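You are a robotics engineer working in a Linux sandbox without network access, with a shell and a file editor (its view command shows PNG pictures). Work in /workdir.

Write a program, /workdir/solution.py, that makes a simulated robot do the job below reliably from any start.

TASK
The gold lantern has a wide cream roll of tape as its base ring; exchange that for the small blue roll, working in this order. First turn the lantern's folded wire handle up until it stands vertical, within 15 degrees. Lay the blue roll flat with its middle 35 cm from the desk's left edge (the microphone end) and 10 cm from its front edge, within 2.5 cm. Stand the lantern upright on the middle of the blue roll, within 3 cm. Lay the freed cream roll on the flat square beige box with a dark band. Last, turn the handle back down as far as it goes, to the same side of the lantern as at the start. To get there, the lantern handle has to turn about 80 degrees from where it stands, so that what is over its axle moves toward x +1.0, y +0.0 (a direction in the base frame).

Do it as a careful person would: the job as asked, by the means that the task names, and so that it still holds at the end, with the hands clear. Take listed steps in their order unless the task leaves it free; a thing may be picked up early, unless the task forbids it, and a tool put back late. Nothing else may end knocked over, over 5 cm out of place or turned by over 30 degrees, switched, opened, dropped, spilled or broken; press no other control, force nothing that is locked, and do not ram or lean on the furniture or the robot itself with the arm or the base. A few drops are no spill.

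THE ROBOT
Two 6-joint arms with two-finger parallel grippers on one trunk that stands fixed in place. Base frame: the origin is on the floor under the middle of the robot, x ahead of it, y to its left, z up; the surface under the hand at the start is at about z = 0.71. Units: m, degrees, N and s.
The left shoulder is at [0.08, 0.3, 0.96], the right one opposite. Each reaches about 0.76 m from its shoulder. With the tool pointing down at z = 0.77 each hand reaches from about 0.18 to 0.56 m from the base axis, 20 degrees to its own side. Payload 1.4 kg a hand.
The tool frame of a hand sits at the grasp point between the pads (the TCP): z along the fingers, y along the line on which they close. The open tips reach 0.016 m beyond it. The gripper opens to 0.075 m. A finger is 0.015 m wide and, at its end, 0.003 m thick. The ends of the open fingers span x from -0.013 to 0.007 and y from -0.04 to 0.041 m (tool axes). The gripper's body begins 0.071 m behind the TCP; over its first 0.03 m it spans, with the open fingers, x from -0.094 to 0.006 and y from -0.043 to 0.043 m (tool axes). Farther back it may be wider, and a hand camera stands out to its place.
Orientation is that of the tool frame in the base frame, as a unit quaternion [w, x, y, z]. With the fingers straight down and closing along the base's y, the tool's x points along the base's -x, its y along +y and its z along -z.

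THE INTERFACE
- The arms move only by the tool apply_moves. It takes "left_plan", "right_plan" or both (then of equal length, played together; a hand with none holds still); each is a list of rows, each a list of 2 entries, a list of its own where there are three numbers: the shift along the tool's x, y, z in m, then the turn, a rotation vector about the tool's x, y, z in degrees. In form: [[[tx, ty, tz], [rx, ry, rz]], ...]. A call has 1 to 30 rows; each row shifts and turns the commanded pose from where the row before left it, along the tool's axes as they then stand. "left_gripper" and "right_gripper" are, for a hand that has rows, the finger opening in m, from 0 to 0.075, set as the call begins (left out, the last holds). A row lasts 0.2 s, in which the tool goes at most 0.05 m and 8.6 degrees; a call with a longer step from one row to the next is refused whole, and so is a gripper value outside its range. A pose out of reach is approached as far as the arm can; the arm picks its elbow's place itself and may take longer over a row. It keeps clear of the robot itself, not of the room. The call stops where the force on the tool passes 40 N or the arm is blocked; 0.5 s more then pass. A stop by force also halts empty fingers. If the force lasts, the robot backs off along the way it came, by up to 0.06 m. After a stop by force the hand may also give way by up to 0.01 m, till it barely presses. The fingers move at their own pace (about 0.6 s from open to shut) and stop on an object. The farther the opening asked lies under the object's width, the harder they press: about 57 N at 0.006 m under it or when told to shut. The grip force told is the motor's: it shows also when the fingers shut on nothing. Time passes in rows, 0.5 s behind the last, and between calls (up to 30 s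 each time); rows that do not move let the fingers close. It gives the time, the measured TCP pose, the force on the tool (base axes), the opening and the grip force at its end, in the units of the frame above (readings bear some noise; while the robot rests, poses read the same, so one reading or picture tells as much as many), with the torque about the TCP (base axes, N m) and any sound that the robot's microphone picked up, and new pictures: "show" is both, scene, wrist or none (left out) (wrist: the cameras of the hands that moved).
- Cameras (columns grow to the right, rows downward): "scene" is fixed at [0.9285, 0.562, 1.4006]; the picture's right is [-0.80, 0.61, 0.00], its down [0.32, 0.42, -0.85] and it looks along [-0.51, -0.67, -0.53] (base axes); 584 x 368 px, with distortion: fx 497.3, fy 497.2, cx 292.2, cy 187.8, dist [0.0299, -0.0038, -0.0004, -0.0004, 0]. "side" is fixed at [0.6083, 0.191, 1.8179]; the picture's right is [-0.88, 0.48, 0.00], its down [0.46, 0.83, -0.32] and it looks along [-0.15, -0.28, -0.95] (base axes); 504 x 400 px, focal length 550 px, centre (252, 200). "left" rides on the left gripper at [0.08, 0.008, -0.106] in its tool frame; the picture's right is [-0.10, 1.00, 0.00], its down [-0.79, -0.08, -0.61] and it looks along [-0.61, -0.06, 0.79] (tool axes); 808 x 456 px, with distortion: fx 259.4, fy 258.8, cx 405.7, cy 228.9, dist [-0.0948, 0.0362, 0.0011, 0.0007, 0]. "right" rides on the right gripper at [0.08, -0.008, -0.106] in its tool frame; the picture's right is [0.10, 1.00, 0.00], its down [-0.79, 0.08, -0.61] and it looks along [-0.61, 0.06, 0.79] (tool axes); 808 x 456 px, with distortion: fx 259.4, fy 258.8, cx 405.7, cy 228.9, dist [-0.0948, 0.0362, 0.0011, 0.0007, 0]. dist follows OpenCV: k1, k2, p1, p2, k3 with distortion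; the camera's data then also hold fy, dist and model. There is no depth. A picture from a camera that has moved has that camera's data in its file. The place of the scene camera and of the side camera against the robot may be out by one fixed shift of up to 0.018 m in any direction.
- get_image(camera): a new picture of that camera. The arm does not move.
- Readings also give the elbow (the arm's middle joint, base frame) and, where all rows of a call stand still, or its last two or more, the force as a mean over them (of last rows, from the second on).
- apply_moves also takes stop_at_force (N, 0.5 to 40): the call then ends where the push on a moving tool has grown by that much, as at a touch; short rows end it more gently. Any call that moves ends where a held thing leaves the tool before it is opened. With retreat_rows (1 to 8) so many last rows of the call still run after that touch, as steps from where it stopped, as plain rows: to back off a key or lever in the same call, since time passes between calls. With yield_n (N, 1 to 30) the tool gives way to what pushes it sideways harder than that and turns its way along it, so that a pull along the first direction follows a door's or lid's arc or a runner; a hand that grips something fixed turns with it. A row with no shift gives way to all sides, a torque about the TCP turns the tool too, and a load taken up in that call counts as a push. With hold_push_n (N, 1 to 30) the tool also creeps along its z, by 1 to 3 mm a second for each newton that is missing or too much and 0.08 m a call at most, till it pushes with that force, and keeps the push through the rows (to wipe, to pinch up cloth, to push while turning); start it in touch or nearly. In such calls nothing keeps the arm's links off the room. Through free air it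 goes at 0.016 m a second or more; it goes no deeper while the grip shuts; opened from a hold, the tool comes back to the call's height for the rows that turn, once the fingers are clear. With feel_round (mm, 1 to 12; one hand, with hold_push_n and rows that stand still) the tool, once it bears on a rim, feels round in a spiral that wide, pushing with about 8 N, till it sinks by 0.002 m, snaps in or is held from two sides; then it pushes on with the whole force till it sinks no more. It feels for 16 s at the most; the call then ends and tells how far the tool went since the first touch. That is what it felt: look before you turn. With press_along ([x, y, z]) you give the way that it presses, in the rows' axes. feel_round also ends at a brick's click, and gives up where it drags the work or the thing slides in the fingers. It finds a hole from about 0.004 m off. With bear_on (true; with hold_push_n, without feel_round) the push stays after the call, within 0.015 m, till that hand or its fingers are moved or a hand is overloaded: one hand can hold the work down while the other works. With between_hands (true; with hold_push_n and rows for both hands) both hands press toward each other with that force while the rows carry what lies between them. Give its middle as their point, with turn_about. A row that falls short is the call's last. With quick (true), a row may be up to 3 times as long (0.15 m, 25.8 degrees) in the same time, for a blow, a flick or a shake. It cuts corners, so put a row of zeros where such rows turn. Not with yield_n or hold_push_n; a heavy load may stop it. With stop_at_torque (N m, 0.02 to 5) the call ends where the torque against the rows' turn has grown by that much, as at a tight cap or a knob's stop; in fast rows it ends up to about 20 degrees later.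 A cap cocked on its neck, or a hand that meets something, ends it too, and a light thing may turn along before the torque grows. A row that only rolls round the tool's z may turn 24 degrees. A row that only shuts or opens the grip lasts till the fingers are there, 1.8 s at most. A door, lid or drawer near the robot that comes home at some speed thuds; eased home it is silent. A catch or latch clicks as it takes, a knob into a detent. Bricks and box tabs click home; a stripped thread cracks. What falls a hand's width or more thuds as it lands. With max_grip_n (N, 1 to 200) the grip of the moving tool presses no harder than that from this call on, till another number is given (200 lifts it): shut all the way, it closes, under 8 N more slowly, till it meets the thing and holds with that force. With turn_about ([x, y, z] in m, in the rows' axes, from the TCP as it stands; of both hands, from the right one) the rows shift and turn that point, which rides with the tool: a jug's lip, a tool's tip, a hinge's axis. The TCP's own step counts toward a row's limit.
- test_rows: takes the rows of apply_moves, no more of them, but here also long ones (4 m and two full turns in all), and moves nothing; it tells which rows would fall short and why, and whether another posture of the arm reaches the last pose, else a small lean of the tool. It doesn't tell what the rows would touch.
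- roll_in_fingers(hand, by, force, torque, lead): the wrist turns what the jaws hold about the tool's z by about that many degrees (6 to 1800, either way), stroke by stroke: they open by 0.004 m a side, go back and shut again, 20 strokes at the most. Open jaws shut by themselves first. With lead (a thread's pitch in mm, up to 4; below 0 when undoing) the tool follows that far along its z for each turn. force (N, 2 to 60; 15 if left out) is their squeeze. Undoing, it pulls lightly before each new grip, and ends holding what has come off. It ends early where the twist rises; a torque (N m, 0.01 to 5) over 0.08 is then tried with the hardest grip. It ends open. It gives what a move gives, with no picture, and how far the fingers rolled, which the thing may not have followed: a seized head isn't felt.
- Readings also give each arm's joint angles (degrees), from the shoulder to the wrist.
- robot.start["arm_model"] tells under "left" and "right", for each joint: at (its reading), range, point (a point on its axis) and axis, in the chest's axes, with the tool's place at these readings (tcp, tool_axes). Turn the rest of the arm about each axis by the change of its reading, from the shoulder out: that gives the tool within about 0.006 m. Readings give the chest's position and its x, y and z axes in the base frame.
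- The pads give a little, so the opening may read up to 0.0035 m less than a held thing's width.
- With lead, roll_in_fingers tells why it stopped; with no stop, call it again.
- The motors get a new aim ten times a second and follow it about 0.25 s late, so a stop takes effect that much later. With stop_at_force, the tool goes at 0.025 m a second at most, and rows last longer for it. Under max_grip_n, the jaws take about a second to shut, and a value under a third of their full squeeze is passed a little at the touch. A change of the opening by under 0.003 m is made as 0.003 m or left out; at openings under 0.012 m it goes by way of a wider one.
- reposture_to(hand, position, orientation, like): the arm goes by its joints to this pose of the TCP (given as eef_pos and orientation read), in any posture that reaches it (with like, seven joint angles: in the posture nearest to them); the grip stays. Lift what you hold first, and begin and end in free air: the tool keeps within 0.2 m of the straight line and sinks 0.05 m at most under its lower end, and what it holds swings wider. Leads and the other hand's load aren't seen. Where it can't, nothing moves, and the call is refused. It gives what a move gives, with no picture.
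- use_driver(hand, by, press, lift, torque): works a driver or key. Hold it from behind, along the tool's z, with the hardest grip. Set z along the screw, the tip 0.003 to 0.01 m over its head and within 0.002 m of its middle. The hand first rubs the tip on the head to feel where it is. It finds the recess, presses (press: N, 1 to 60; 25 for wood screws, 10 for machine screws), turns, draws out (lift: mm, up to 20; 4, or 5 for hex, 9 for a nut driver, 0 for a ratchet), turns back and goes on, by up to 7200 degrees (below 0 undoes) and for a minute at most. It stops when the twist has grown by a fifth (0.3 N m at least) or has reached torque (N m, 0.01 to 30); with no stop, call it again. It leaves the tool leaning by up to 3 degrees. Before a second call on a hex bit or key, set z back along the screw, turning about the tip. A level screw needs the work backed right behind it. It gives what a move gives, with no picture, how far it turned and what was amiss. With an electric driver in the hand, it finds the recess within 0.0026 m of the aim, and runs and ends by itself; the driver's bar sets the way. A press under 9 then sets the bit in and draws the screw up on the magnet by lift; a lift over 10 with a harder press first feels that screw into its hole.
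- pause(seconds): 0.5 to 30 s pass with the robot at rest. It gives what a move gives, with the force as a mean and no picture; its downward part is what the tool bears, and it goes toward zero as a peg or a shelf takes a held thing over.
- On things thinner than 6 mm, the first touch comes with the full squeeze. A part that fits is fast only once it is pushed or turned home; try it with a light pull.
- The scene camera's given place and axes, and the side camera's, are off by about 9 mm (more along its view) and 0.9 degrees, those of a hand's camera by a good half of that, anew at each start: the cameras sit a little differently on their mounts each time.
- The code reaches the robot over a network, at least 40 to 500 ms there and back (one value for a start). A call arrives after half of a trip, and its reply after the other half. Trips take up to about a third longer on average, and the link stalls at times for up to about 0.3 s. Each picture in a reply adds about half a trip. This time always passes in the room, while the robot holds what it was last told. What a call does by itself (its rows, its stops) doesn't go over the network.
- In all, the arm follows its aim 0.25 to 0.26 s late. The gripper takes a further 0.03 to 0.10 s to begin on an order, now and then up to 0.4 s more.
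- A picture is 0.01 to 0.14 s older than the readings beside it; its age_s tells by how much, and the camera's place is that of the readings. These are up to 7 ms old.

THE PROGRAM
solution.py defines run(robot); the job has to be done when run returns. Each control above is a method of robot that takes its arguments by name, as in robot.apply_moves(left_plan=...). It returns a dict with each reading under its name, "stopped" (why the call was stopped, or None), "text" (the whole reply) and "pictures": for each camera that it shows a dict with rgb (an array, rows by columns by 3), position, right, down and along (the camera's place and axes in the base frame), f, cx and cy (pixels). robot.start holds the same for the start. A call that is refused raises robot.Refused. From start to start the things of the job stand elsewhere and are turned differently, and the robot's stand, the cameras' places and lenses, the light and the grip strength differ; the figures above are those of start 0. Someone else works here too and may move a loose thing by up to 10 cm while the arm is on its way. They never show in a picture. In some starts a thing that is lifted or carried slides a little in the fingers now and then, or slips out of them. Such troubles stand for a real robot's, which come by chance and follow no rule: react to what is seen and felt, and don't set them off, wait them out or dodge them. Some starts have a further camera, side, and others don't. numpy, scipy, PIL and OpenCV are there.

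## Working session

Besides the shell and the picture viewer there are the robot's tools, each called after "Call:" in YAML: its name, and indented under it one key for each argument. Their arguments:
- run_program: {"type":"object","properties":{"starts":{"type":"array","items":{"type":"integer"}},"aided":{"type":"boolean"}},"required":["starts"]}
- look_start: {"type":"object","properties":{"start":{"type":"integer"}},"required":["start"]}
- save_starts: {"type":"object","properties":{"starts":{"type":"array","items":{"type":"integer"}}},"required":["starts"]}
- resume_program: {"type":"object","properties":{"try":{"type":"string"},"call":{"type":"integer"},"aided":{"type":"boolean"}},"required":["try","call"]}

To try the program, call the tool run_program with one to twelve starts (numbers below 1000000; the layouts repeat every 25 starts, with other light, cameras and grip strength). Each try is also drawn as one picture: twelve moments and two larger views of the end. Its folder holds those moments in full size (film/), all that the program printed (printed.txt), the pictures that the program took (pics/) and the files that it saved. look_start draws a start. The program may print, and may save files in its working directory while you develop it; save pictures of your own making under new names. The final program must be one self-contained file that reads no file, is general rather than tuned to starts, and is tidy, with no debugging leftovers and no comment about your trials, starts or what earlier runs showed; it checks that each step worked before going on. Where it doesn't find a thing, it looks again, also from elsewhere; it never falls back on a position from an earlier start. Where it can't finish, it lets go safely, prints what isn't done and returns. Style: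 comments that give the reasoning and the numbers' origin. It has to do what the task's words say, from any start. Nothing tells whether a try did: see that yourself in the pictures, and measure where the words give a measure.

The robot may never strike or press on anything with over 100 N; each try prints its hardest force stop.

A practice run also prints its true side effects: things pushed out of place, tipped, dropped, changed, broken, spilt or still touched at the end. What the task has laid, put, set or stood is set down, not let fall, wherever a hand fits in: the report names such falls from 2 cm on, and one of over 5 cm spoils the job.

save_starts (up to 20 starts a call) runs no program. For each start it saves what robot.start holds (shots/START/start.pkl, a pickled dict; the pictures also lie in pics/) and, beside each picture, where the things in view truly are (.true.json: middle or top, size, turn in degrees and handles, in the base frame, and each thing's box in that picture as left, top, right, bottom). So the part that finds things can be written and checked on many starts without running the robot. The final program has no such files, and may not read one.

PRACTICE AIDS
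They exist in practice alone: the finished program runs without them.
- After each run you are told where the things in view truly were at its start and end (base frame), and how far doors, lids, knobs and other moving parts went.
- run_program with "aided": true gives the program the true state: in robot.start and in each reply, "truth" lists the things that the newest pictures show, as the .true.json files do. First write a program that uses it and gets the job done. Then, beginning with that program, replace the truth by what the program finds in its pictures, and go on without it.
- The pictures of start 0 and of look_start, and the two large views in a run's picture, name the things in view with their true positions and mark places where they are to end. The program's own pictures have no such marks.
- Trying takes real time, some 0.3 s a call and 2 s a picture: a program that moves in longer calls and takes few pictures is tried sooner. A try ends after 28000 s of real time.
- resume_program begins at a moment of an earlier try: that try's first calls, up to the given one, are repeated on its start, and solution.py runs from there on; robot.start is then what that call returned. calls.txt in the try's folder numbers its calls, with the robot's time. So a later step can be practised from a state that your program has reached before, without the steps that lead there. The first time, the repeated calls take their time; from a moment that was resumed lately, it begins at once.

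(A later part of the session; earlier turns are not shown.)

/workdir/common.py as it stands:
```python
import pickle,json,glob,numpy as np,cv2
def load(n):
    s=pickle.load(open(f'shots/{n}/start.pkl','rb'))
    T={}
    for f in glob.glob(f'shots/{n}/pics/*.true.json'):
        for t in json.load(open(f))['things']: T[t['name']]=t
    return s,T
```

View /workdir/pics/m_right.jpg

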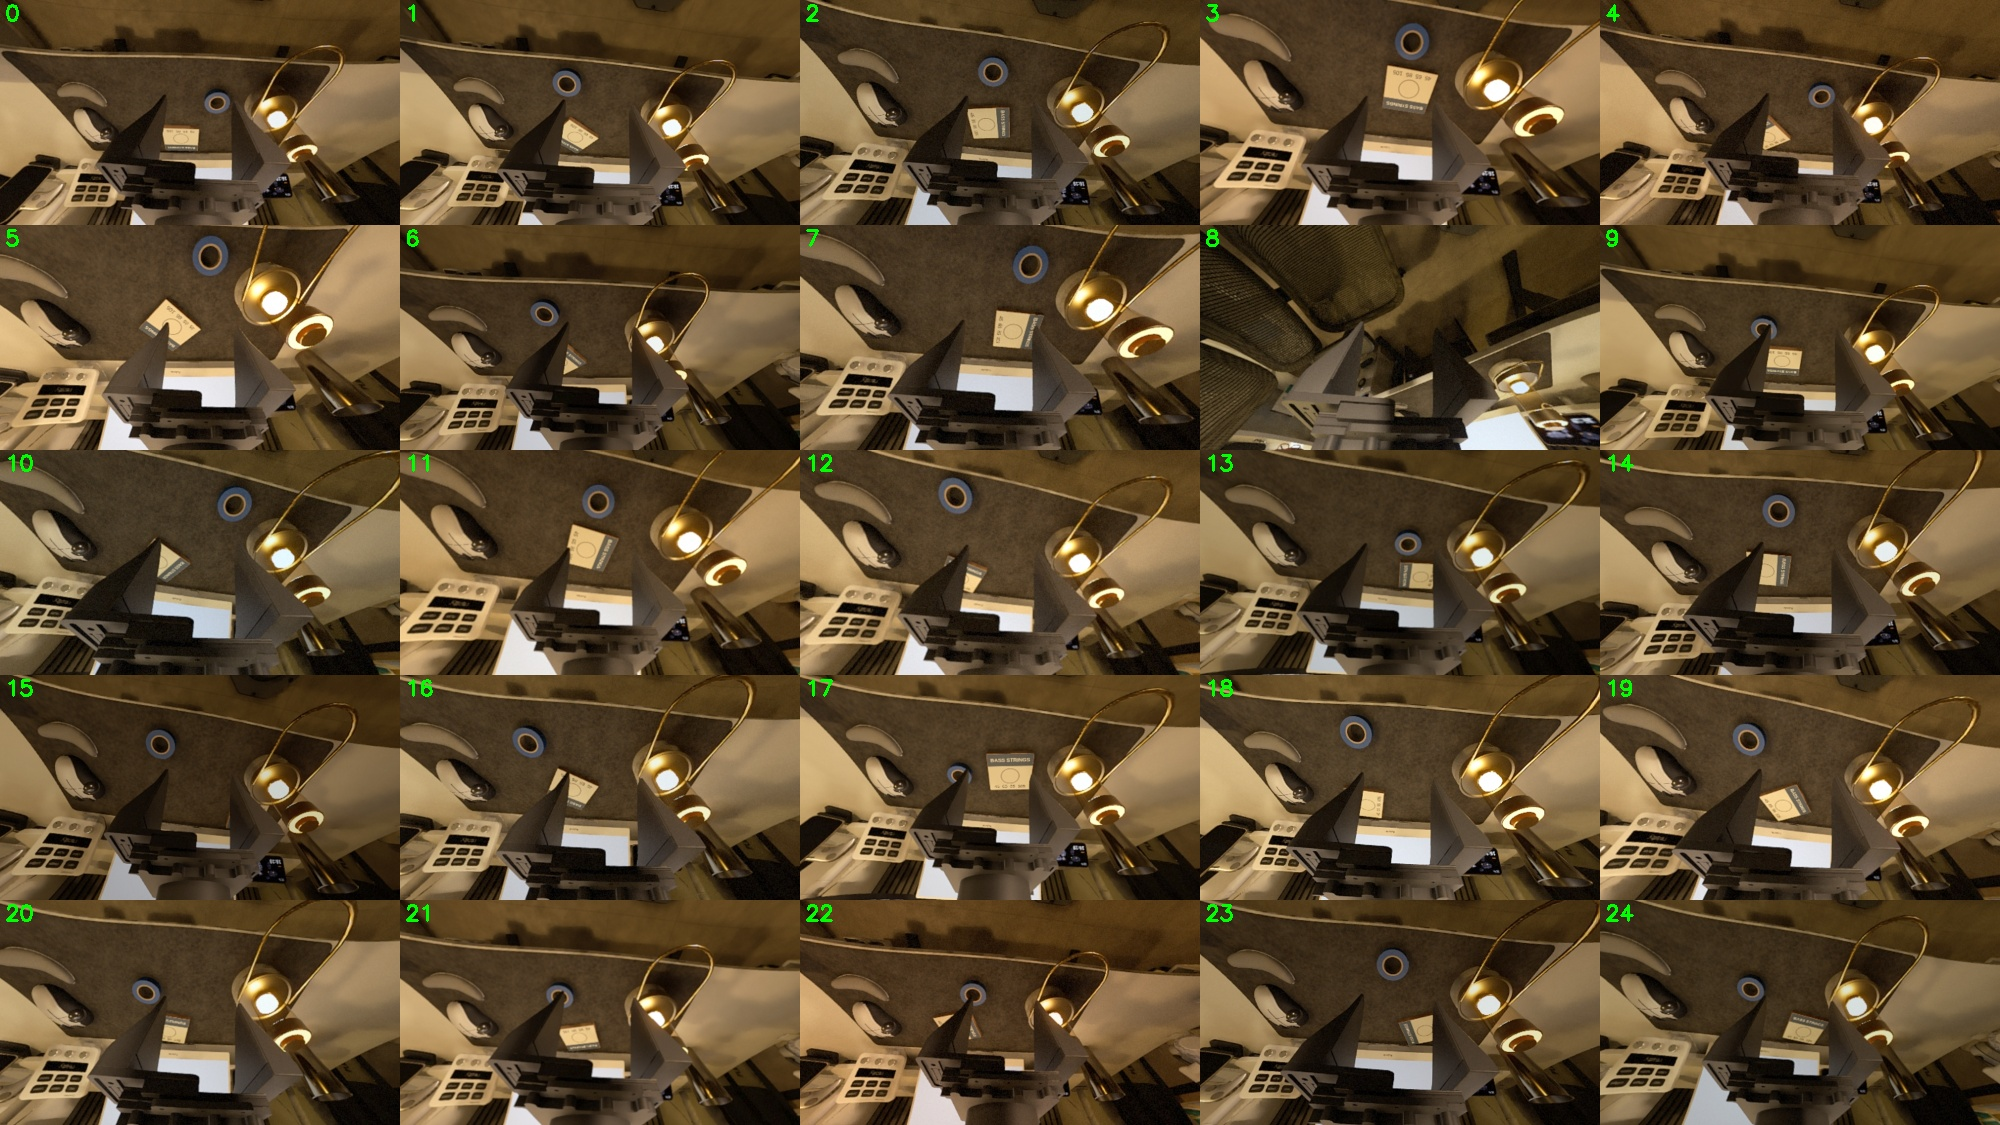

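View /workdir/pics/m_scene.jpg

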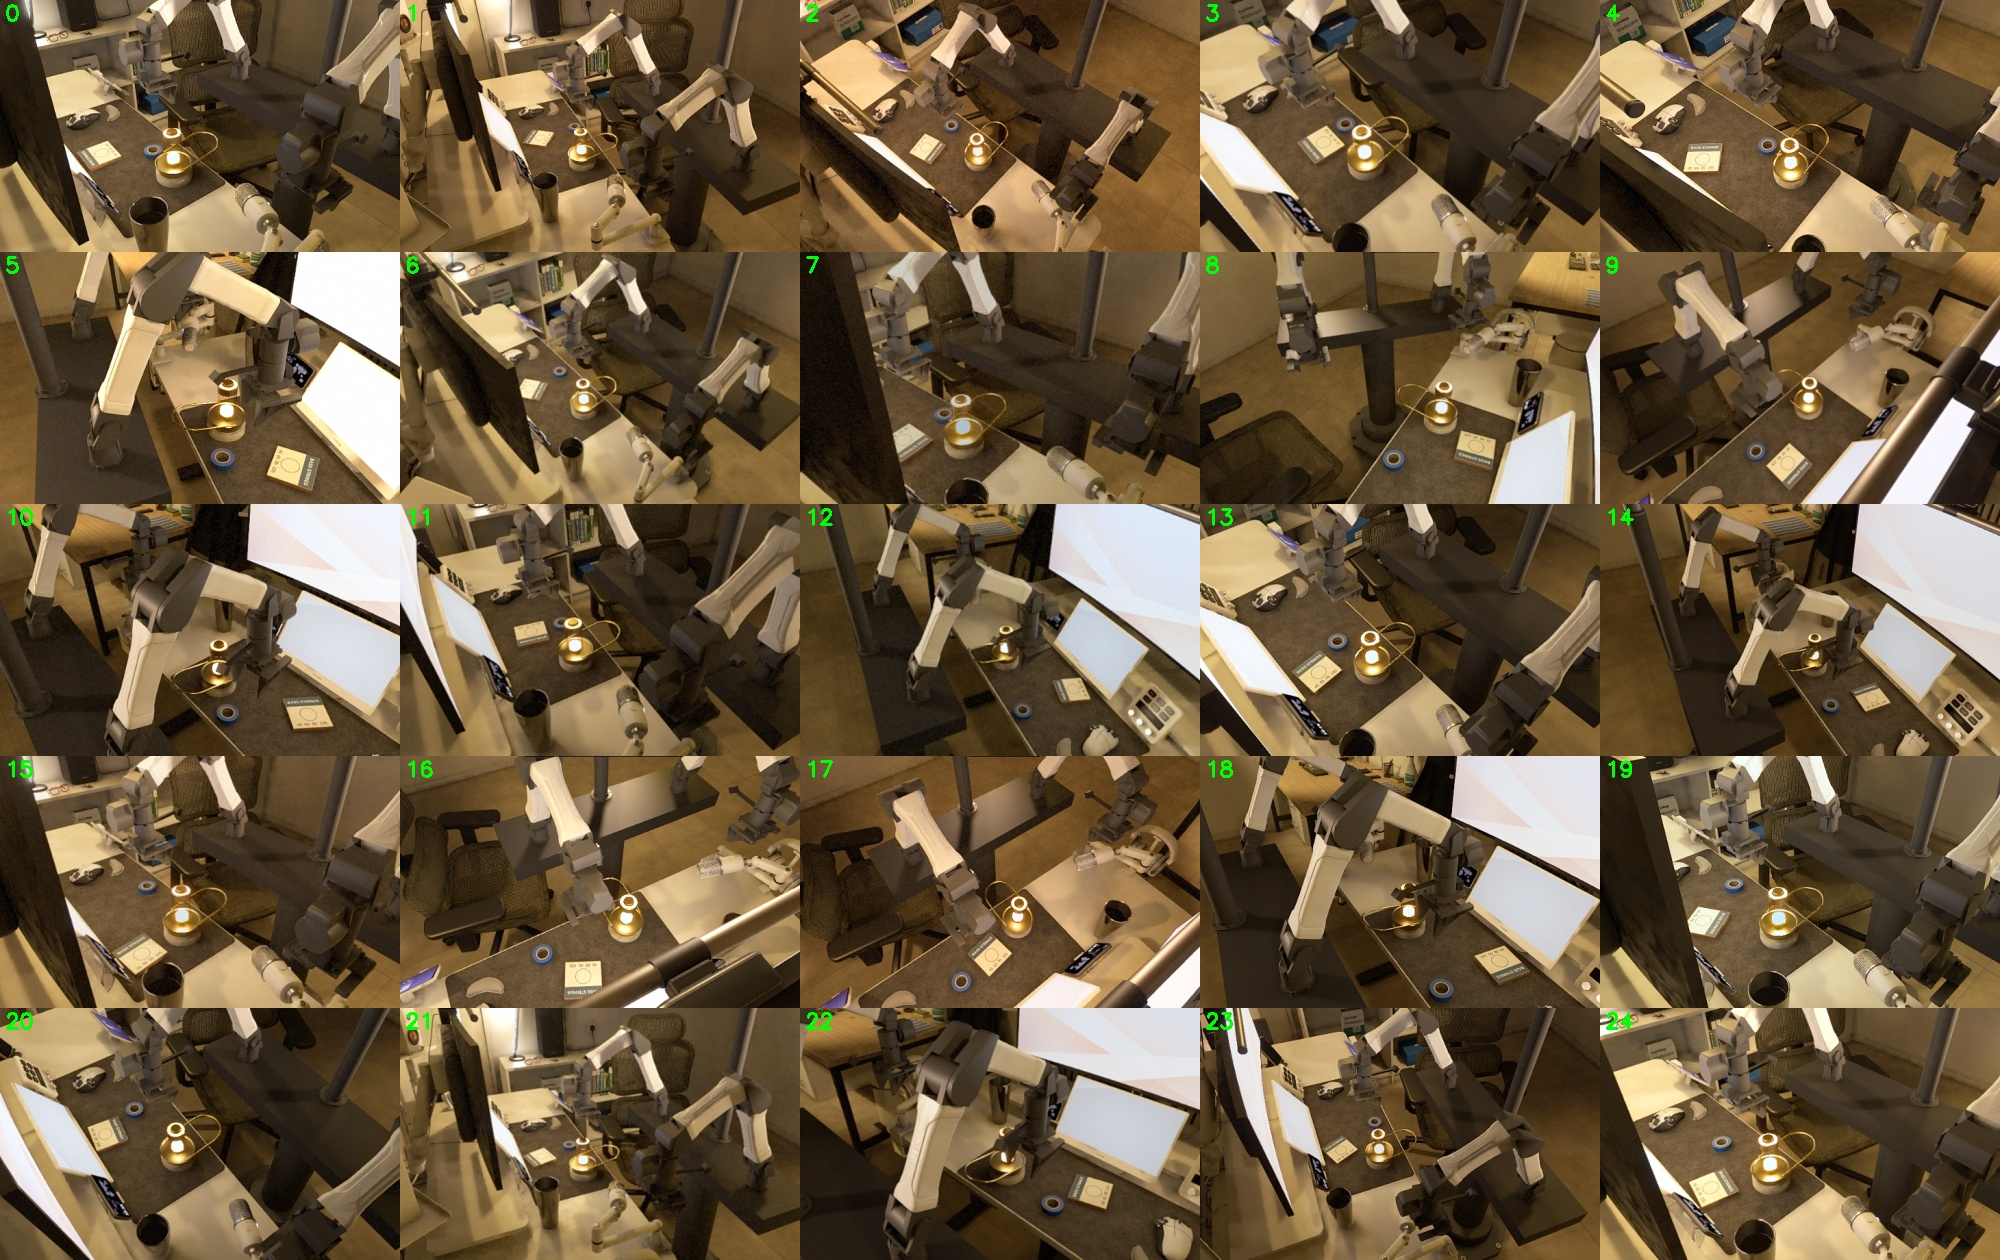

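```bash
cd /workdir; cat >> common.py <<'E'
from scipy.spatial.transform import Rotation as Rot
from scipy.optimize import least_squares
np.set_printoptions(precision=4,suppress=True,linewidth=170)
def camR(p):
    R=np.array([p['right'],p['down'],p['along']]).T
    u,_,v=np.linalg.svd(R);return u@v
def proj(p,X,R=None,c=None):
    R=camR(p) if R is None else R; c=np.array(p['position']) if c is None else c
    Y=(np.atleast_2d(X)-c)@R
    x,y=Y[:,0]/Y[:,2],Y[:,1]/Y[:,2]
    k=p.get('dist',[0]*5);r2=x*x+y*y
    d=1+k[0]*r2+k[1]*r2*r2+k[4]*r2**3
    return np.c_[p['f']*(x*d+2*k[2]*x*y+k[3]*(r2+2*x*x))+p['cx'],p.get('fy',p['f'])*(y*d+k[2]*(r2+2*y*y)+2*k[3]*x*y)+p['cy']]
A=np.linspace(0,2*np.pi,72,endpoint=False)
def circ(c,r,z): return np.c_[c[0]+r*np.cos(A),c[1]+r*np.sin(A),np.full(len(A),z)]
def shape(t):
    n=t['name']
    if t.get('tilt',0)>1: return None
    if n in('insulating tape','masking tape'):
        return np.vstack([circ(t['centre'],t['size'][0]/2,z) for z in t['foot_top_z']])
    if n=='lantern dial': return np.vstack([circ(t['centre'],.0155,t['centre'][2]+z) for z in(-.004,.004)])
    if n=='thumb ball':
        return np.vstack([circ(t['centre'],.017*np.cos(a),t['centre'][2]+.017*np.sin(a)) for a in np.linspace(-1.5,1.5,21)])
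    if n=='sealed box of bass strings':
        a=np.radians(t['yaw']);R=np.array([[np.cos(a),-np.sin(a)],[np.sin(a),np.cos(a)]])
        q=np.array([[1,1],[1,-1],[-1,1],[-1,-1]])*.055@R.T+t['centre'][:2]
        return np.vstack([np.c_[q,np.full(4,z)] for z in t['foot_top_z']])
    if n=='steel tumbler': return np.vstack([circ(t['centre'],.04,t['foot_top_z'][1]),circ(t['centre'],.031,t['foot_top_z'][0])])
    if n=='table lantern':
        z=t['foot_top_z'][0]
        return np.vstack([circ(t['centre'],.05,z+.033),circ(t['centre'],.044,z),circ(t['centre'],.026,z+.132)])
    if n=='felt desk mat':
        a=np.radians(t['yaw']);R=np.array([[np.cos(a),-np.sin(a)],[np.sin(a),np.cos(a)]])
        r=.012
        q=np.vstack([circ([i*(.35-r),j*(.171-r)],r,0)[:,:2] for i in(-1,1) for j in(-1,1)])@R.T+t['centre'][:2]
        return np.c_[q,np.full(len(q),.712)]
def truepose(p,things,verbose=False,use=None):
    H,W=p['rgb'].shape[:2];R0=camR(p);c0=np.array(p['position'])
    ob=[]
    for t in things:
        if 'box' not in t or (use and t['name'] not in use): continue
        X=shape(t)
        if X is None: continue
        b=np.array(t['box'],float)
        if b[0]<-60 or b[1]<-60 or b[2]>W+60 or b[3]>H+60: continue
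        ob.append((t['name'],X,b))
    def res(x):
        R=Rot.from_rotvec(x[:3]).as_matrix()@R0;o=[]
        for n,X,b in ob:
            u=proj(p,X,R,c0+x[3:]);o+=list(np.r_[u.min(0),u.max(0)]-b)
        return np.r_[o,x[:3]/.2,x[3:]/.05]
    r=least_squares(res,np.zeros(6),loss='soft_l1',f_scale=.7,x_scale=[.01]*3+[.003]*3)
    if verbose:
        for i,o in enumerate(ob): print('   ',o[0],r.fun[4*i:4*i+4].round(1))
    return Rot.from_rotvec(r.x[:3]).as_matrix()@R0,c0+r.x[3:],r.x,len(ob),np.sqrt(np.mean(r.fun[:-6]**2)) if ob else 0
E
python3 -c "
from common import *
for n in range(25):
  s,T=load(n)
  for c in ['right']+(['scene','side'] if n<1 else []):
    p=s['pictures'][c];th=json.load(open(f'shots/{n}/pics/000_{c}.true.json'))['things']
    R,C,x,k,e=truepose(p,th,n<2)
    d=Rot.from_rotvec(x[:3]).as_matrix()
    tcp=C+d@(np.array(s['right_eef_pos'])-p['position'])
    print(n,c,np.degrees(x[:3]).round(1),(x[3:]*1e3).round(0),'tcp',((tcp-s['right_eef_pos'])*1e3).round(0),k,round(e,2))
"
```

```text
    insulating tape [-0.4  0.9 -0.6  0.1]
    table lantern [ 4.1  2.9 -0.9 -4.5]
    masking tape [ 0.   1.9  2.2 11.8]
    sealed box of bass strings [-3.2  0.5 -0.8  1.4]
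    lantern dial [ 0.1 -0.8  1.9  0.2]
    felt desk mat [ 0.5  0.1  2.1 -1.1]
    thumb ball [-2.2 -1.  -1.3 -0.4]
    steel tumbler [-12.1 -18.9   0.2  -2.7]
0 right [ 1.2 -0.3 -3.3] [2. 4. 1.] tcp [3. 1. 1.] 8 4.8
    insulating tape [ 0.2  0.  -0.3  0.5]
    table lantern [ 3.2  1.2 -3.7 -1. ]
    masking tape [  0.3 -11.   -0.5   0.2]
    sealed box of bass strings [ 0.4 -0.6  0.7  0.1]
    lantern dial [ 0.2 -0.2  0.2  0.8]
    felt desk mat [-23.1  -0.    0.4  -1.5]
    thumb ball [-0.5 -0.2  0.4  0.9]
    steel tumbler [ 0.2 -0.4 -1.6 22.6]
0 scene [ 0.5 -0.2 -0.8] [15. 13. 12.] tcp [ 5. 24.  3.] 8 6.12
    insulating tape [0.6 1.1 0.1 0.1]
    table lantern [ 3.1  1.1 -4.  -2.2]
    masking tape [ -1.4 -28.3  -0.1   0.6]
    sealed box of bass strings [ 0.4 -0.1  0.8  0.7]
    lantern dial [ 0.1 -0.5  0.3  0. ]
    felt desk mat [-2.8 -5.5  0.3  0.6]
    thumb ball [-1.1  0.1  1.5  0.6]
    steel tumbler [-0.4  0.  -0.5 -1.3]
0 side [-0.1 -0.3 -0. ] [16. 11. -1.] tcp [20. 10. -2.] 8 5.26
    insulating tape [-0.7 -0.2 -0.6  0.2]
    table lantern [ 4.7  1.7 -2.4 -4.8]
    masking tape [-0.4  0.7  2.6 18.8]
    sealed box of bass strings [-23.7   0.2   0.8   0.9]
    lantern dial [ 0.1 -1.3  2.   0.5]
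    felt desk mat [0.2 0.4 1.1 1.8]
    thumb ball [-1.9 -1.5 -0.2 -0.7]
    steel tumbler [-10.7 -21.5  -0.   -3.9]
1 right [ 0.4  1.  -0.1] [-3.  2.  2.] tcp [-4.  2.  1.] 8 7.05
2 right [-0.3  1.4  1.5] [-1. -2.  4.] tcp [-4. -1.  2.] 6 2.96
3 right [-1.4 -0.9  1.2] [-6. -1.  1.] tcp [-4. -2.  2.] 6 4.04
4 right [-0.2 -0.2  1.1] [ 3. -2.  4.] tcp [ 3. -1.  4.] 8 10.43
5 right [ 1.2 -0.9 -4.2] [-3.  3. -2.] tcp [-1. -0. -1.] 6 5.58
6 right [ 3.9 -1.5 -2.7] [-7. -9.  4.] tcp [-4. -5.  6.] 5 12.33
7 right [ 0.4 -2.3 -0.2] [-1.  2. -7.] tcp [ 3.  2. -4.] 6 4.39
8 right [ 1.3 -2.  -0.4] [-13.   6. -32.] tcp [ -9.   8. -29.] 4 8.25
9 right [0.9 2.3 0.2] [ 3. -7.  3.] tcp [-2. -5.  0.] 8 7.45
10 right [-1.2 -4.2  5.1] [ 11.   3. -13.] tcp [18.  8. -7.] 6 8.97
11 right [ 1.8 -0.3  3.4] [ -7. -11.   6.] tcp [-7. -2.  7.] 6 3.41
12 right [ 0.9 -1.8  5.2] [ -3. -12.  -5.] tcp [-0. -3. -3.] 6 3.13
13 right [-1.1 -4.   2.8] [-2.  1. -4.] tcp [5. 3. 1.] 6 4.85
14 right [ 3.3 -0.7 -2.8] [ 1.  0. -6.] tcp [ 3.  2. -5.] 6 2.72
15 right [-1.1  3.2  2.6] [ 3.  1. 11.] tcp [-4.  2.  7.] 6 3.24
16 right [ 0.  -2.8 -1.3] [ -1.  -1. -11.] tcp [ 5. -2. -6.] 6 5.01
17 right [-1.1 -4.8 -0.1] [-15.   1.   2.] tcp [-6. -1.  9.] 6 2.72
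18 right [-2.6 -0.8 -2.6] [-2. 14. -5.] tcp [-0.  5. -4.] 7 5.33
19 right [0.2 0.5 4.9] [ 8. -2. -8.] tcp [ 6.  5. -9.] 6 3.04
20 right [ 0.1 -2.7 -1.2] [ -1.   3. -11.] tcp [ 4.  2. -8.] 6 4.75
21 right [ 2.   0.5 -1. ] [ 9. -1.  8.] tcp [8. 2. 7.] 5 4.01
22 right [ 4.  -5.6 -0.5] [-25. -18.  -7.] tcp [-15. -11.   2.] 5 5.4
23 right [ 1.1 -2.3 -0.7] [  1.   1. -10.] tcp [ 5.  2. -7.] 6 4.96
24 right [ 1.1 -1.3  2.7] [-5. -2.  5.] tcp [-3.  4.  7.] 6 4.64
```

Call:
look_start:
  start: 8

```text
time_s: 0.0
left_eef_pos: [0.3059, 0.2997, 0.8849]
left_orientation: [0.001, 0.001, 1.0, -0.004]
left_wrist_force: [-0.6, 0.8, 0.1]
left_ft_torque: [0.0, 0.0, 0.02]
left_finger_gap: 0.0749
left_grip_force: 0.1
left_joint angles: [-0.2, 7.9, 0.0, 118.3, 53.7, 89.6, -0.3]
left_elbow: [0.1161, 0.3, 1.2221]
right_eef_pos: [0.397, -0.3001, 0.8843]
right_orientation: [0.0, -0.004, 1.0, -0.003]
right_wrist_force: [-0.6, -0.3, 0.2]
right_ft_torque: [0.01, -0.02, 0.01]
right_finger_gap: 0.0749
right_grip_force: 0.1
right_joint angles: [0.2, 26.7, 0.0, 93.4, 59.9, 90.4, -0.3]
right_elbow: [0.199, -0.2991, 1.1961]
chest position: [-0.0002, -0.0, 0.96]
chest axes: [[1.0, 0.0, 0.0], [0.0, 1.0, 0.0], [0.0, 0.0, 1.0]]
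pictures: runs/003_start8/pics/000_scene.png, runs/003_start8/pics/000_right.png, runs/003_start8/pics/000_left.png, runs/003_start8/pics/000_side.png
```

```bash
cd /workdir; python3 -c "
from common import *
g=lambda im:(255*(im/255.)**0.7).astype('uint8')
a=[g(cv2.imread(f'runs/003_start8/pics/000_{c}.png')) for c in['left','right']]
s,T=load(8)
b=[g(s['pictures'][c]['rgb'][:,:,::-1]) for c in['scene','side']]
b=[cv2.resize(i,(808,int(808*i.shape[0]/i.shape[1]))) for i in b]
b[0]=np.vstack([b[0],np.zeros((b[1].shape[0]-b[0].shape[0],808,3),'uint8')])
cv2.imwrite('pics/v.jpg',np.vstack([np.hstack(a),np.hstack(b)]))
for k in T: print({a:b for a,b in T[k].items() if a!='box'})
s,T=load(5)
for n in range(25):
  s,T=load(n)
  for k in T:
    if k in('small monitor','small monitor stand','brown phone','desk drawer') and n in (5,9,10): print(n,T[k])
  print(n,s['left_eef_pos'],end=' ')
"
```

```text
{'name': 'lantern handle', 'centre': [0.55, 0.027, 0.787], 'handles': [[0.504, -0.019, 0.799]], 'moves': 'turns', 'axis': [0.71, -0.71, 0.0], 'pivot': [0.615, 0.092, 0.771], 'now': 80.0, 'shut_open': [-80.0, 80.0]}
{'name': 'insulating tape', 'centre': [0.728, -0.105, 0.722], 'size': [0.062, 0.062, 0.019], 'yaw': 6.0, 'tilt': 0, 'foot_top_z': [0.713, 0.732]}
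{'name': 'desk left side', 'top': [0.46, 0.276, 0.71], 'size': [0.2, 0.22], 'yaw': -45.0}
{'name': 'table lantern', 'centre': [0.615, 0.092, 0.805], 'size': [0.1, 0.1, 0.134], 'yaw': -45.0, 'tilt': 0, 'foot_top_z': [0.738, 0.872]}
{'name': 'masking tape', 'centre': [0.615, 0.092, 0.725], 'size': [0.112, 0.112, 0.025], 'yaw': -45.0, 'tilt': 0, 'foot_top_z': [0.713, 0.738]}
{'name': 'sealed box of bass strings', 'centre': [0.761, 0.148, 0.72], 'size': [0.11, 0.11, 0.014], 'yaw': -126.0, 'tilt': 0, 'foot_top_z': [0.713, 0.727]}
{'name': 'microphone', 'centre': [0.382, 0.345, 0.86], 'moves': 'turns', 'axis': [-0.93, -0.37, 0.0], 'pivot': [0.352, 0.447, 0.888], 'now': -0.0, 'shut_open': [-10.0, 45.0]}
{'name': 'microphone arm', 'centre': [0.311, 0.446, 0.813], 'handles': [[0.309, 0.444, 0.812]], 'moves': 'turns', 'axis': [0.0, 0.0, 1.0], 'pivot': [0.243, 0.359, 0.8], 'now': 0.0, 'shut_open': [-50.0, 15.0]}
{'name': 'microphone forearm', 'centre': [0.365, 0.492, 0.884], 'moves': 'turns', 'axis': [0.0, 0.0, 1.0], 'pivot': [0.376, 0.53, 0.825], 'now': -0.0, 'shut_open': [-40.0, 60.0]}
{'name': 'headset', 'centre': [0.258, 0.59, 0.801], 'size': [0.084, 0.181, 0.197], 'yaw': -45.0, 'tilt': 0, 'foot_top_z': [0.703, 0.9]}
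{'name': 'steel tumbler', 'centre': [0.605, 0.401, 0.796], 'size': [0.082, 0.08, 0.172], 'yaw': -45.0, 'tilt': 0, 'foot_top_z': [0.71, 0.882]}
{'name': 'lantern dial', 'centre': [0.615, 0.092, 0.876], 'handles': [[0.615, 0.092, 0.877]], 'moves': 'turns', 'axis': [0.0, 0.0, -1.0], 'pivot': [0.615, 0.092, 0.872], 'now': 120.0, 'shut_open': [0.0, 180.0]}
{'name': 'desk drawer', 'centre': [0.539, 0.285, 0.588], 'handles': [[0.447, 0.192, 0.648]], 'moves': 'slides', 'axis': [-0.71, -0.71, 0.0], 'now': 0.0, 'shut_open': [0.0, 0.21]}
0 [0.3979, 0.2998, 0.8858] 1 [0.3967, 0.3006, 0.8854] 2 [0.397, 0.2984, 0.8853] 3 [0.3024, 0.3021, 0.8886] 4 [0.3967, 0.3012, 0.8852] 5 {'name': 'small monitor', 'centre': [0.678, -0.368, 0.846], 'moves': 'turns', 'axis': [0.0, -1.0, 0.0], 'pivot': [0.671, -0.368, 0.81], 'now': -0.0, 'shut_open': [0.0, 20.0], 'box': [-412, 303, 157, 616]}
5 {'name': 'brown phone', 'centre': [0.657, -0.109, 0.828], 'size': [0.076, 0.155, 0.01], 'yaw': 1.0, 'tilt': 62, 'foot_top_z': [0.792, 0.864], 'box': [120, 327, 224, 387]}
5 [0.3976, 0.2978, 0.8855] 6 [0.3973, 0.2992, 0.8857] 7 [0.3065, 0.3001, 0.885] 8 [0.3059, 0.2997, 0.8849] 9 [0.3974, 0.2999, 0.8858] 10 {'name': 'small monitor', 'centre': [0.728, -0.318, 0.846], 'moves': 'turns', 'axis': [0.0, -1.0, 0.0], 'pivot': [0.721, -0.318, 0.81], 'now': -0.0, 'shut_open': [0.0, 20.0], 'box': [-435, 322, 179, 671]}
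10 [0.3992, 0.3009, 0.8878] 11 [0.3067, 0.3003, 0.8849] 12 [0.3969, 0.2979, 0.8852] 13 [0.398, 0.2995, 0.8876] 14 [0.3931, 0.3027, 0.8891] 15 [0.394, 0.3031, 0.888] 16 [0.3944, 0.2982, 0.8895] 17 [0.3974, 0.3011, 0.8847] 18 [0.3973, 0.3035, 0.8853] 19 [0.3994, 0.2996, 0.8853] 20 [0.3981, 0.3018, 0.8845] 21 [0.3959, 0.2977, 0.8864] 22 [0.3976, 0.3002, 0.8852] 23 [0.3942, 0.3021, 0.8886] 24 [0.3942, 0.3007, 0.8891] 
```

View /workdir/pics/v.jpg

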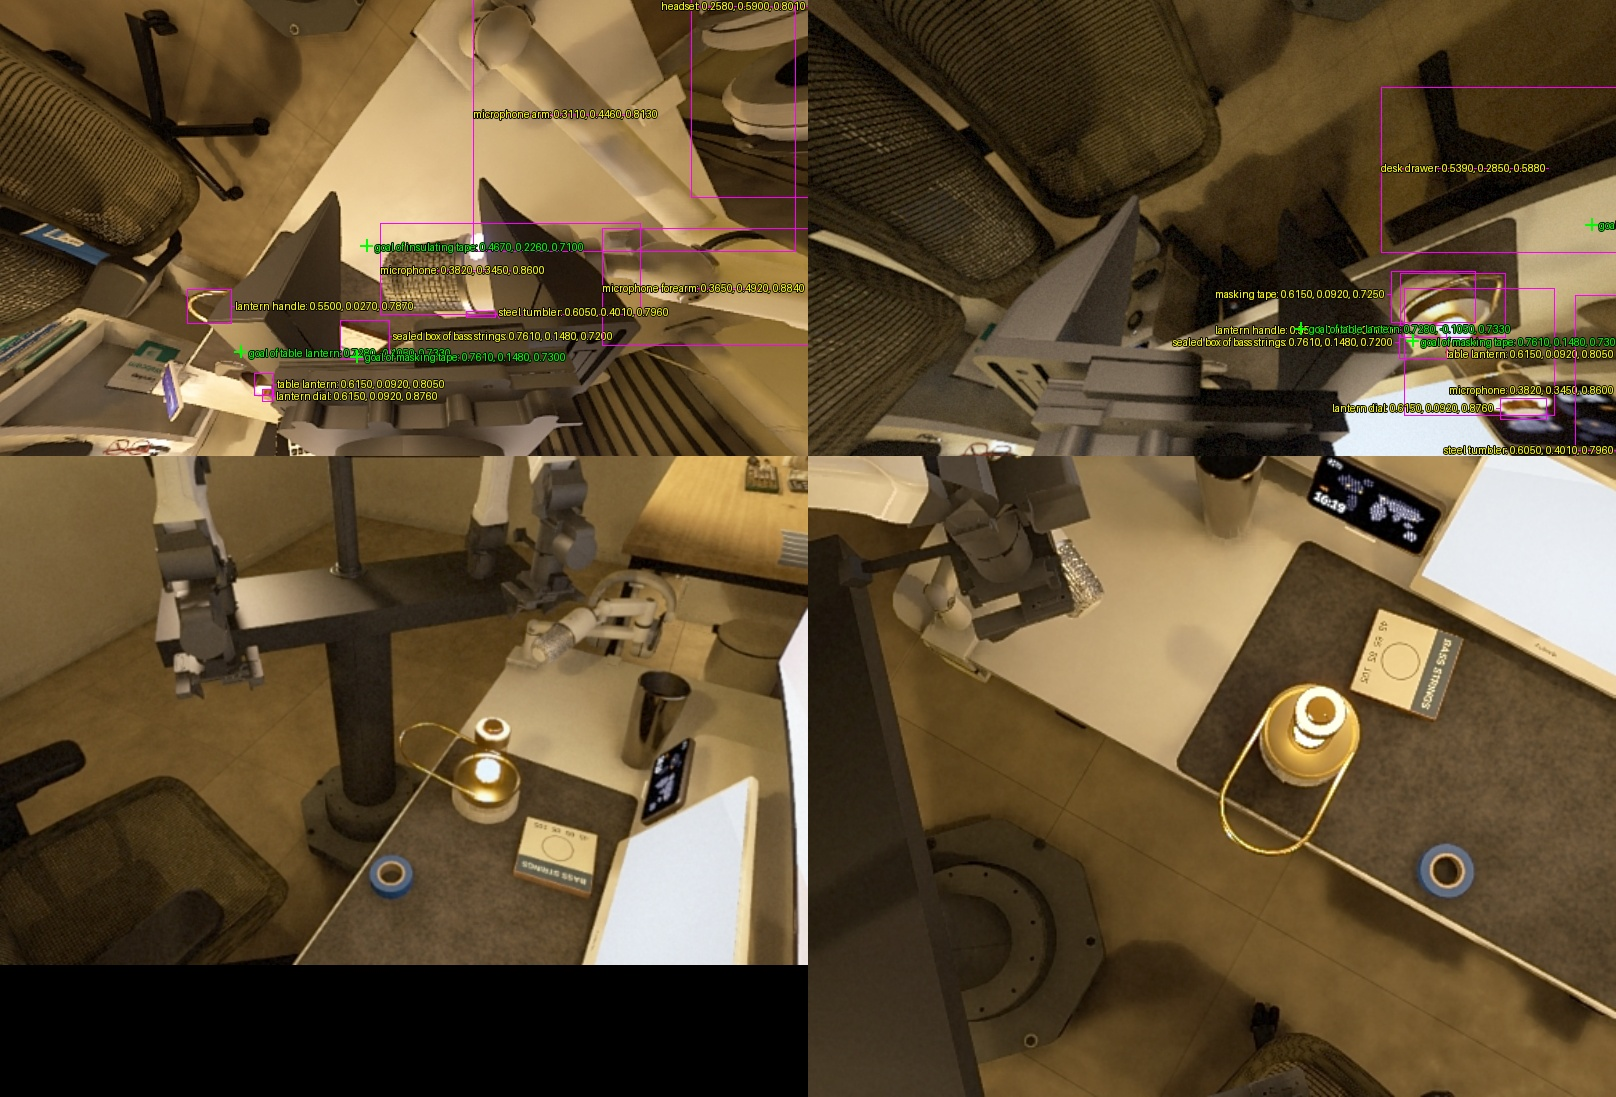

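Call:
save_starts:
  starts: [25,26,27,28,29,30,31,32,33,34,35,36,37,38,39,58,83,108,133,158]

```text
shots/25: start.pkl, pics/000_scene.true.json, pics/000_right.true.json, pics/000_left.true.json, pics/000_side.true.json
shots/26: start.pkl, pics/000_scene.true.json, pics/000_right.true.json, pics/000_left.true.json, pics/000_side.true.json
shots/27: start.pkl, pics/000_scene.true.json, pics/000_right.true.json, pics/000_left.true.json, pics/000_side.true.json
shots/28: start.pkl, pics/000_scene.true.json, pics/000_right.true.json, pics/000_left.true.json, pics/000_side.true.json
shots/29: start.pkl, pics/000_scene.true.json, pics/000_right.true.json, pics/000_left.true.json, pics/000_side.true.json
shots/30: start.pkl, pics/000_scene.true.json, pics/000_right.true.json, pics/000_left.true.json, pics/000_side.true.json
shots/31: start.pkl, pics/000_scene.true.json, pics/000_right.true.json, pics/000_left.true.json, pics/000_side.true.json
shots/32: start.pkl, pics/000_scene.true.json, pics/000_right.true.json, pics/000_left.true.json, pics/000_side.true.json
shots/33: start.pkl, pics/000_scene.true.json, pics/000_right.true.json, pics/000_left.true.json, pics/000_side.true.json
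shots/34: start.pkl, pics/000_scene.true.json, pics/000_right.true.json, pics/000_left.true.json, pics/000_side.true.json
shots/35: start.pkl, pics/000_scene.true.json, pics/000_right.true.json, pics/000_left.true.json, pics/000_side.true.json
shots/36: start.pkl, pics/000_scene.true.json, pics/000_right.true.json, pics/000_left.true.json, pics/000_side.true.json
shots/37: start.pkl, pics/000_scene.true.json, pics/000_right.true.json, pics/000_left.true.json, pics/000_side.true.json
shots/38: start.pkl, pics/000_scene.true.json, pics/000_right.true.json, pics/000_left.true.json, pics/000_side.true.json
shots/39: start.pkl, pics/000_scene.true.json, pics/000_right.true.json, pics/000_left.true.json, pics/000_side.true.json
shots/58: start.pkl, pics/000_scene.true.json, pics/000_right.true.json, pics/000_left.true.json, pics/000_side.true.json
shots/83: start.pkl, pics/000_scene.true.json, pics/000_right.true.json, pics/000_left.true.json, pics/000_side.true.json
shots/108: start.pkl, pics/000_scene.true.json, pics/000_right.true.json, pics/000_left.true.json, pics/000_side.true.json
shots/133: start.pkl, pics/000_scene.true.json, pics/000_right.true.json, pics/000_left.true.json, pics/000_side.true.json
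shots/158: start.pkl, pics/000_scene.true.json, pics/000_right.true.json, pics/000_left.true.json, pics/000_side.true.json
```

```bash
cd /workdir; python3 -c "
from common import *
for n in [0,25,1,26,3,28,8,33,58,83,108]:
    s,T=load(n);P=s['pictures']
    g=lambda a,b:T.get(a,{}).get(b)
    print(n,'side' in P,'L',g('table lantern','centre'),'B',g('insulating tape','centre'),'box',g('sealed box of bass strings','centre'),P['scene']['position'],P['right']['f'],P['right']['dist'][:2],P['right']['rgb'].shape,P['right']['rgb'].mean((0,1)).round())
ims=[]
for n,c in [(3,'right'),(7,'right'),(5,'right'),(13,'right'),(7,'scene'),(11,'scene'),(3,'left'),(8,'side')]:
    s,T=load(n);p=s['pictures'][c]
    u=proj(p,np.array(T['lantern handle']['pivot'])+[-.03,0,.02])[0].astype(int)
    h=130 if c in('right','left') else 65
    im=cv2.getRectSubPix(p['rgb'][:,:,::-1].copy(),(2*h,2*h),(float(u[0]),float(u[1])))
    ims.append(cv2.resize((255*(im/255.)**0.7).astype('uint8'),(480,480),interpolation=cv2.INTER_CUBIC))
cv2.imwrite('pics/v.jpg',np.vstack([np.hstack(ims[:4]),np.hstack(ims[4:])]))
"
```

```text
0 True L [0.5, -0.12, 0.805] B [0.493, -0.254, 0.722] box [0.643, -0.351, 0.72] [0.9285 0.562  1.4006] 259.4 [-0.0948  0.0362] (456, 808, 3) [67. 48. 27.]
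25 True L [0.5, -0.12, 0.805] B [0.493, -0.254, 0.722] box [0.643, -0.351, 0.72] [0.8679 0.2796 1.6773] 259.4 [-0.0948  0.0362] (456, 808, 3) [76. 55. 30.]
1 True L [0.5, -0.12, 0.805] B [0.44, -0.368, 0.722] box [0.623, -0.358, 0.72] [0.8774 0.9106 1.6404] 259.4 [-0.0948  0.0362] (456, 808, 3) [68. 50. 27.]
26 True L [0.5, -0.12, 0.805] B [0.44, -0.368, 0.722] box [0.623, -0.358, 0.72] [0.9539 0.8415 1.6717] 259.4 [-0.0948  0.0362] (456, 808, 3) [59. 43. 23.]
3 True L [0.4, -0.12, 0.805] B [0.351, -0.288, 0.722] box [0.458, -0.278, 0.72] [0.7248 0.3795 1.5803] 259.4 [-0.0948  0.0362] (456, 808, 3) [78. 57. 34.]
28 True L [0.4, -0.12, 0.805] B [0.351, -0.288, 0.722] box [0.458, -0.278, 0.72] [0.6886 0.3863 1.5991] 259.4 [-0.0948  0.0362] (456, 808, 3) [63. 46. 28.]
8 True L [0.615, 0.092, 0.805] B [0.728, -0.105, 0.722] box [0.761, 0.148, 0.72] [ 1.1714 -0.1908  1.3956] 259.4 [-0.0948  0.0362] (456, 808, 3) [52. 41. 25.]
33 True L [0.615, 0.092, 0.805] B [0.728, -0.105, 0.722] box [0.761, 0.148, 0.72] [ 0.9728 -0.3196  1.5385] 259.4 [-0.0948  0.0362] (456, 808, 3) [64. 46. 27.]
58 True L [0.615, 0.092, 0.805] B [0.728, -0.105, 0.722] box [0.761, 0.148, 0.72] [ 0.8075 -0.6193  1.3621] 259.4 [-0.0948  0.0362] (456, 808, 3) [62. 45. 27.]
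83 True L [0.615, 0.092, 0.805] B [0.728, -0.105, 0.722] box [0.761, 0.148, 0.72] [ 1.0257 -0.1301  1.5798] 259.4 [-0.0948  0.0362] (456, 808, 3) [60. 47. 28.]
108 True L [0.615, 0.092, 0.805] B [0.728, -0.105, 0.722] box [0.761, 0.148, 0.72] [ 0.9477 -0.4558  1.4523] 259.4 [-0.0948  0.0362] (456, 808, 3) [61. 44. 26.]
```

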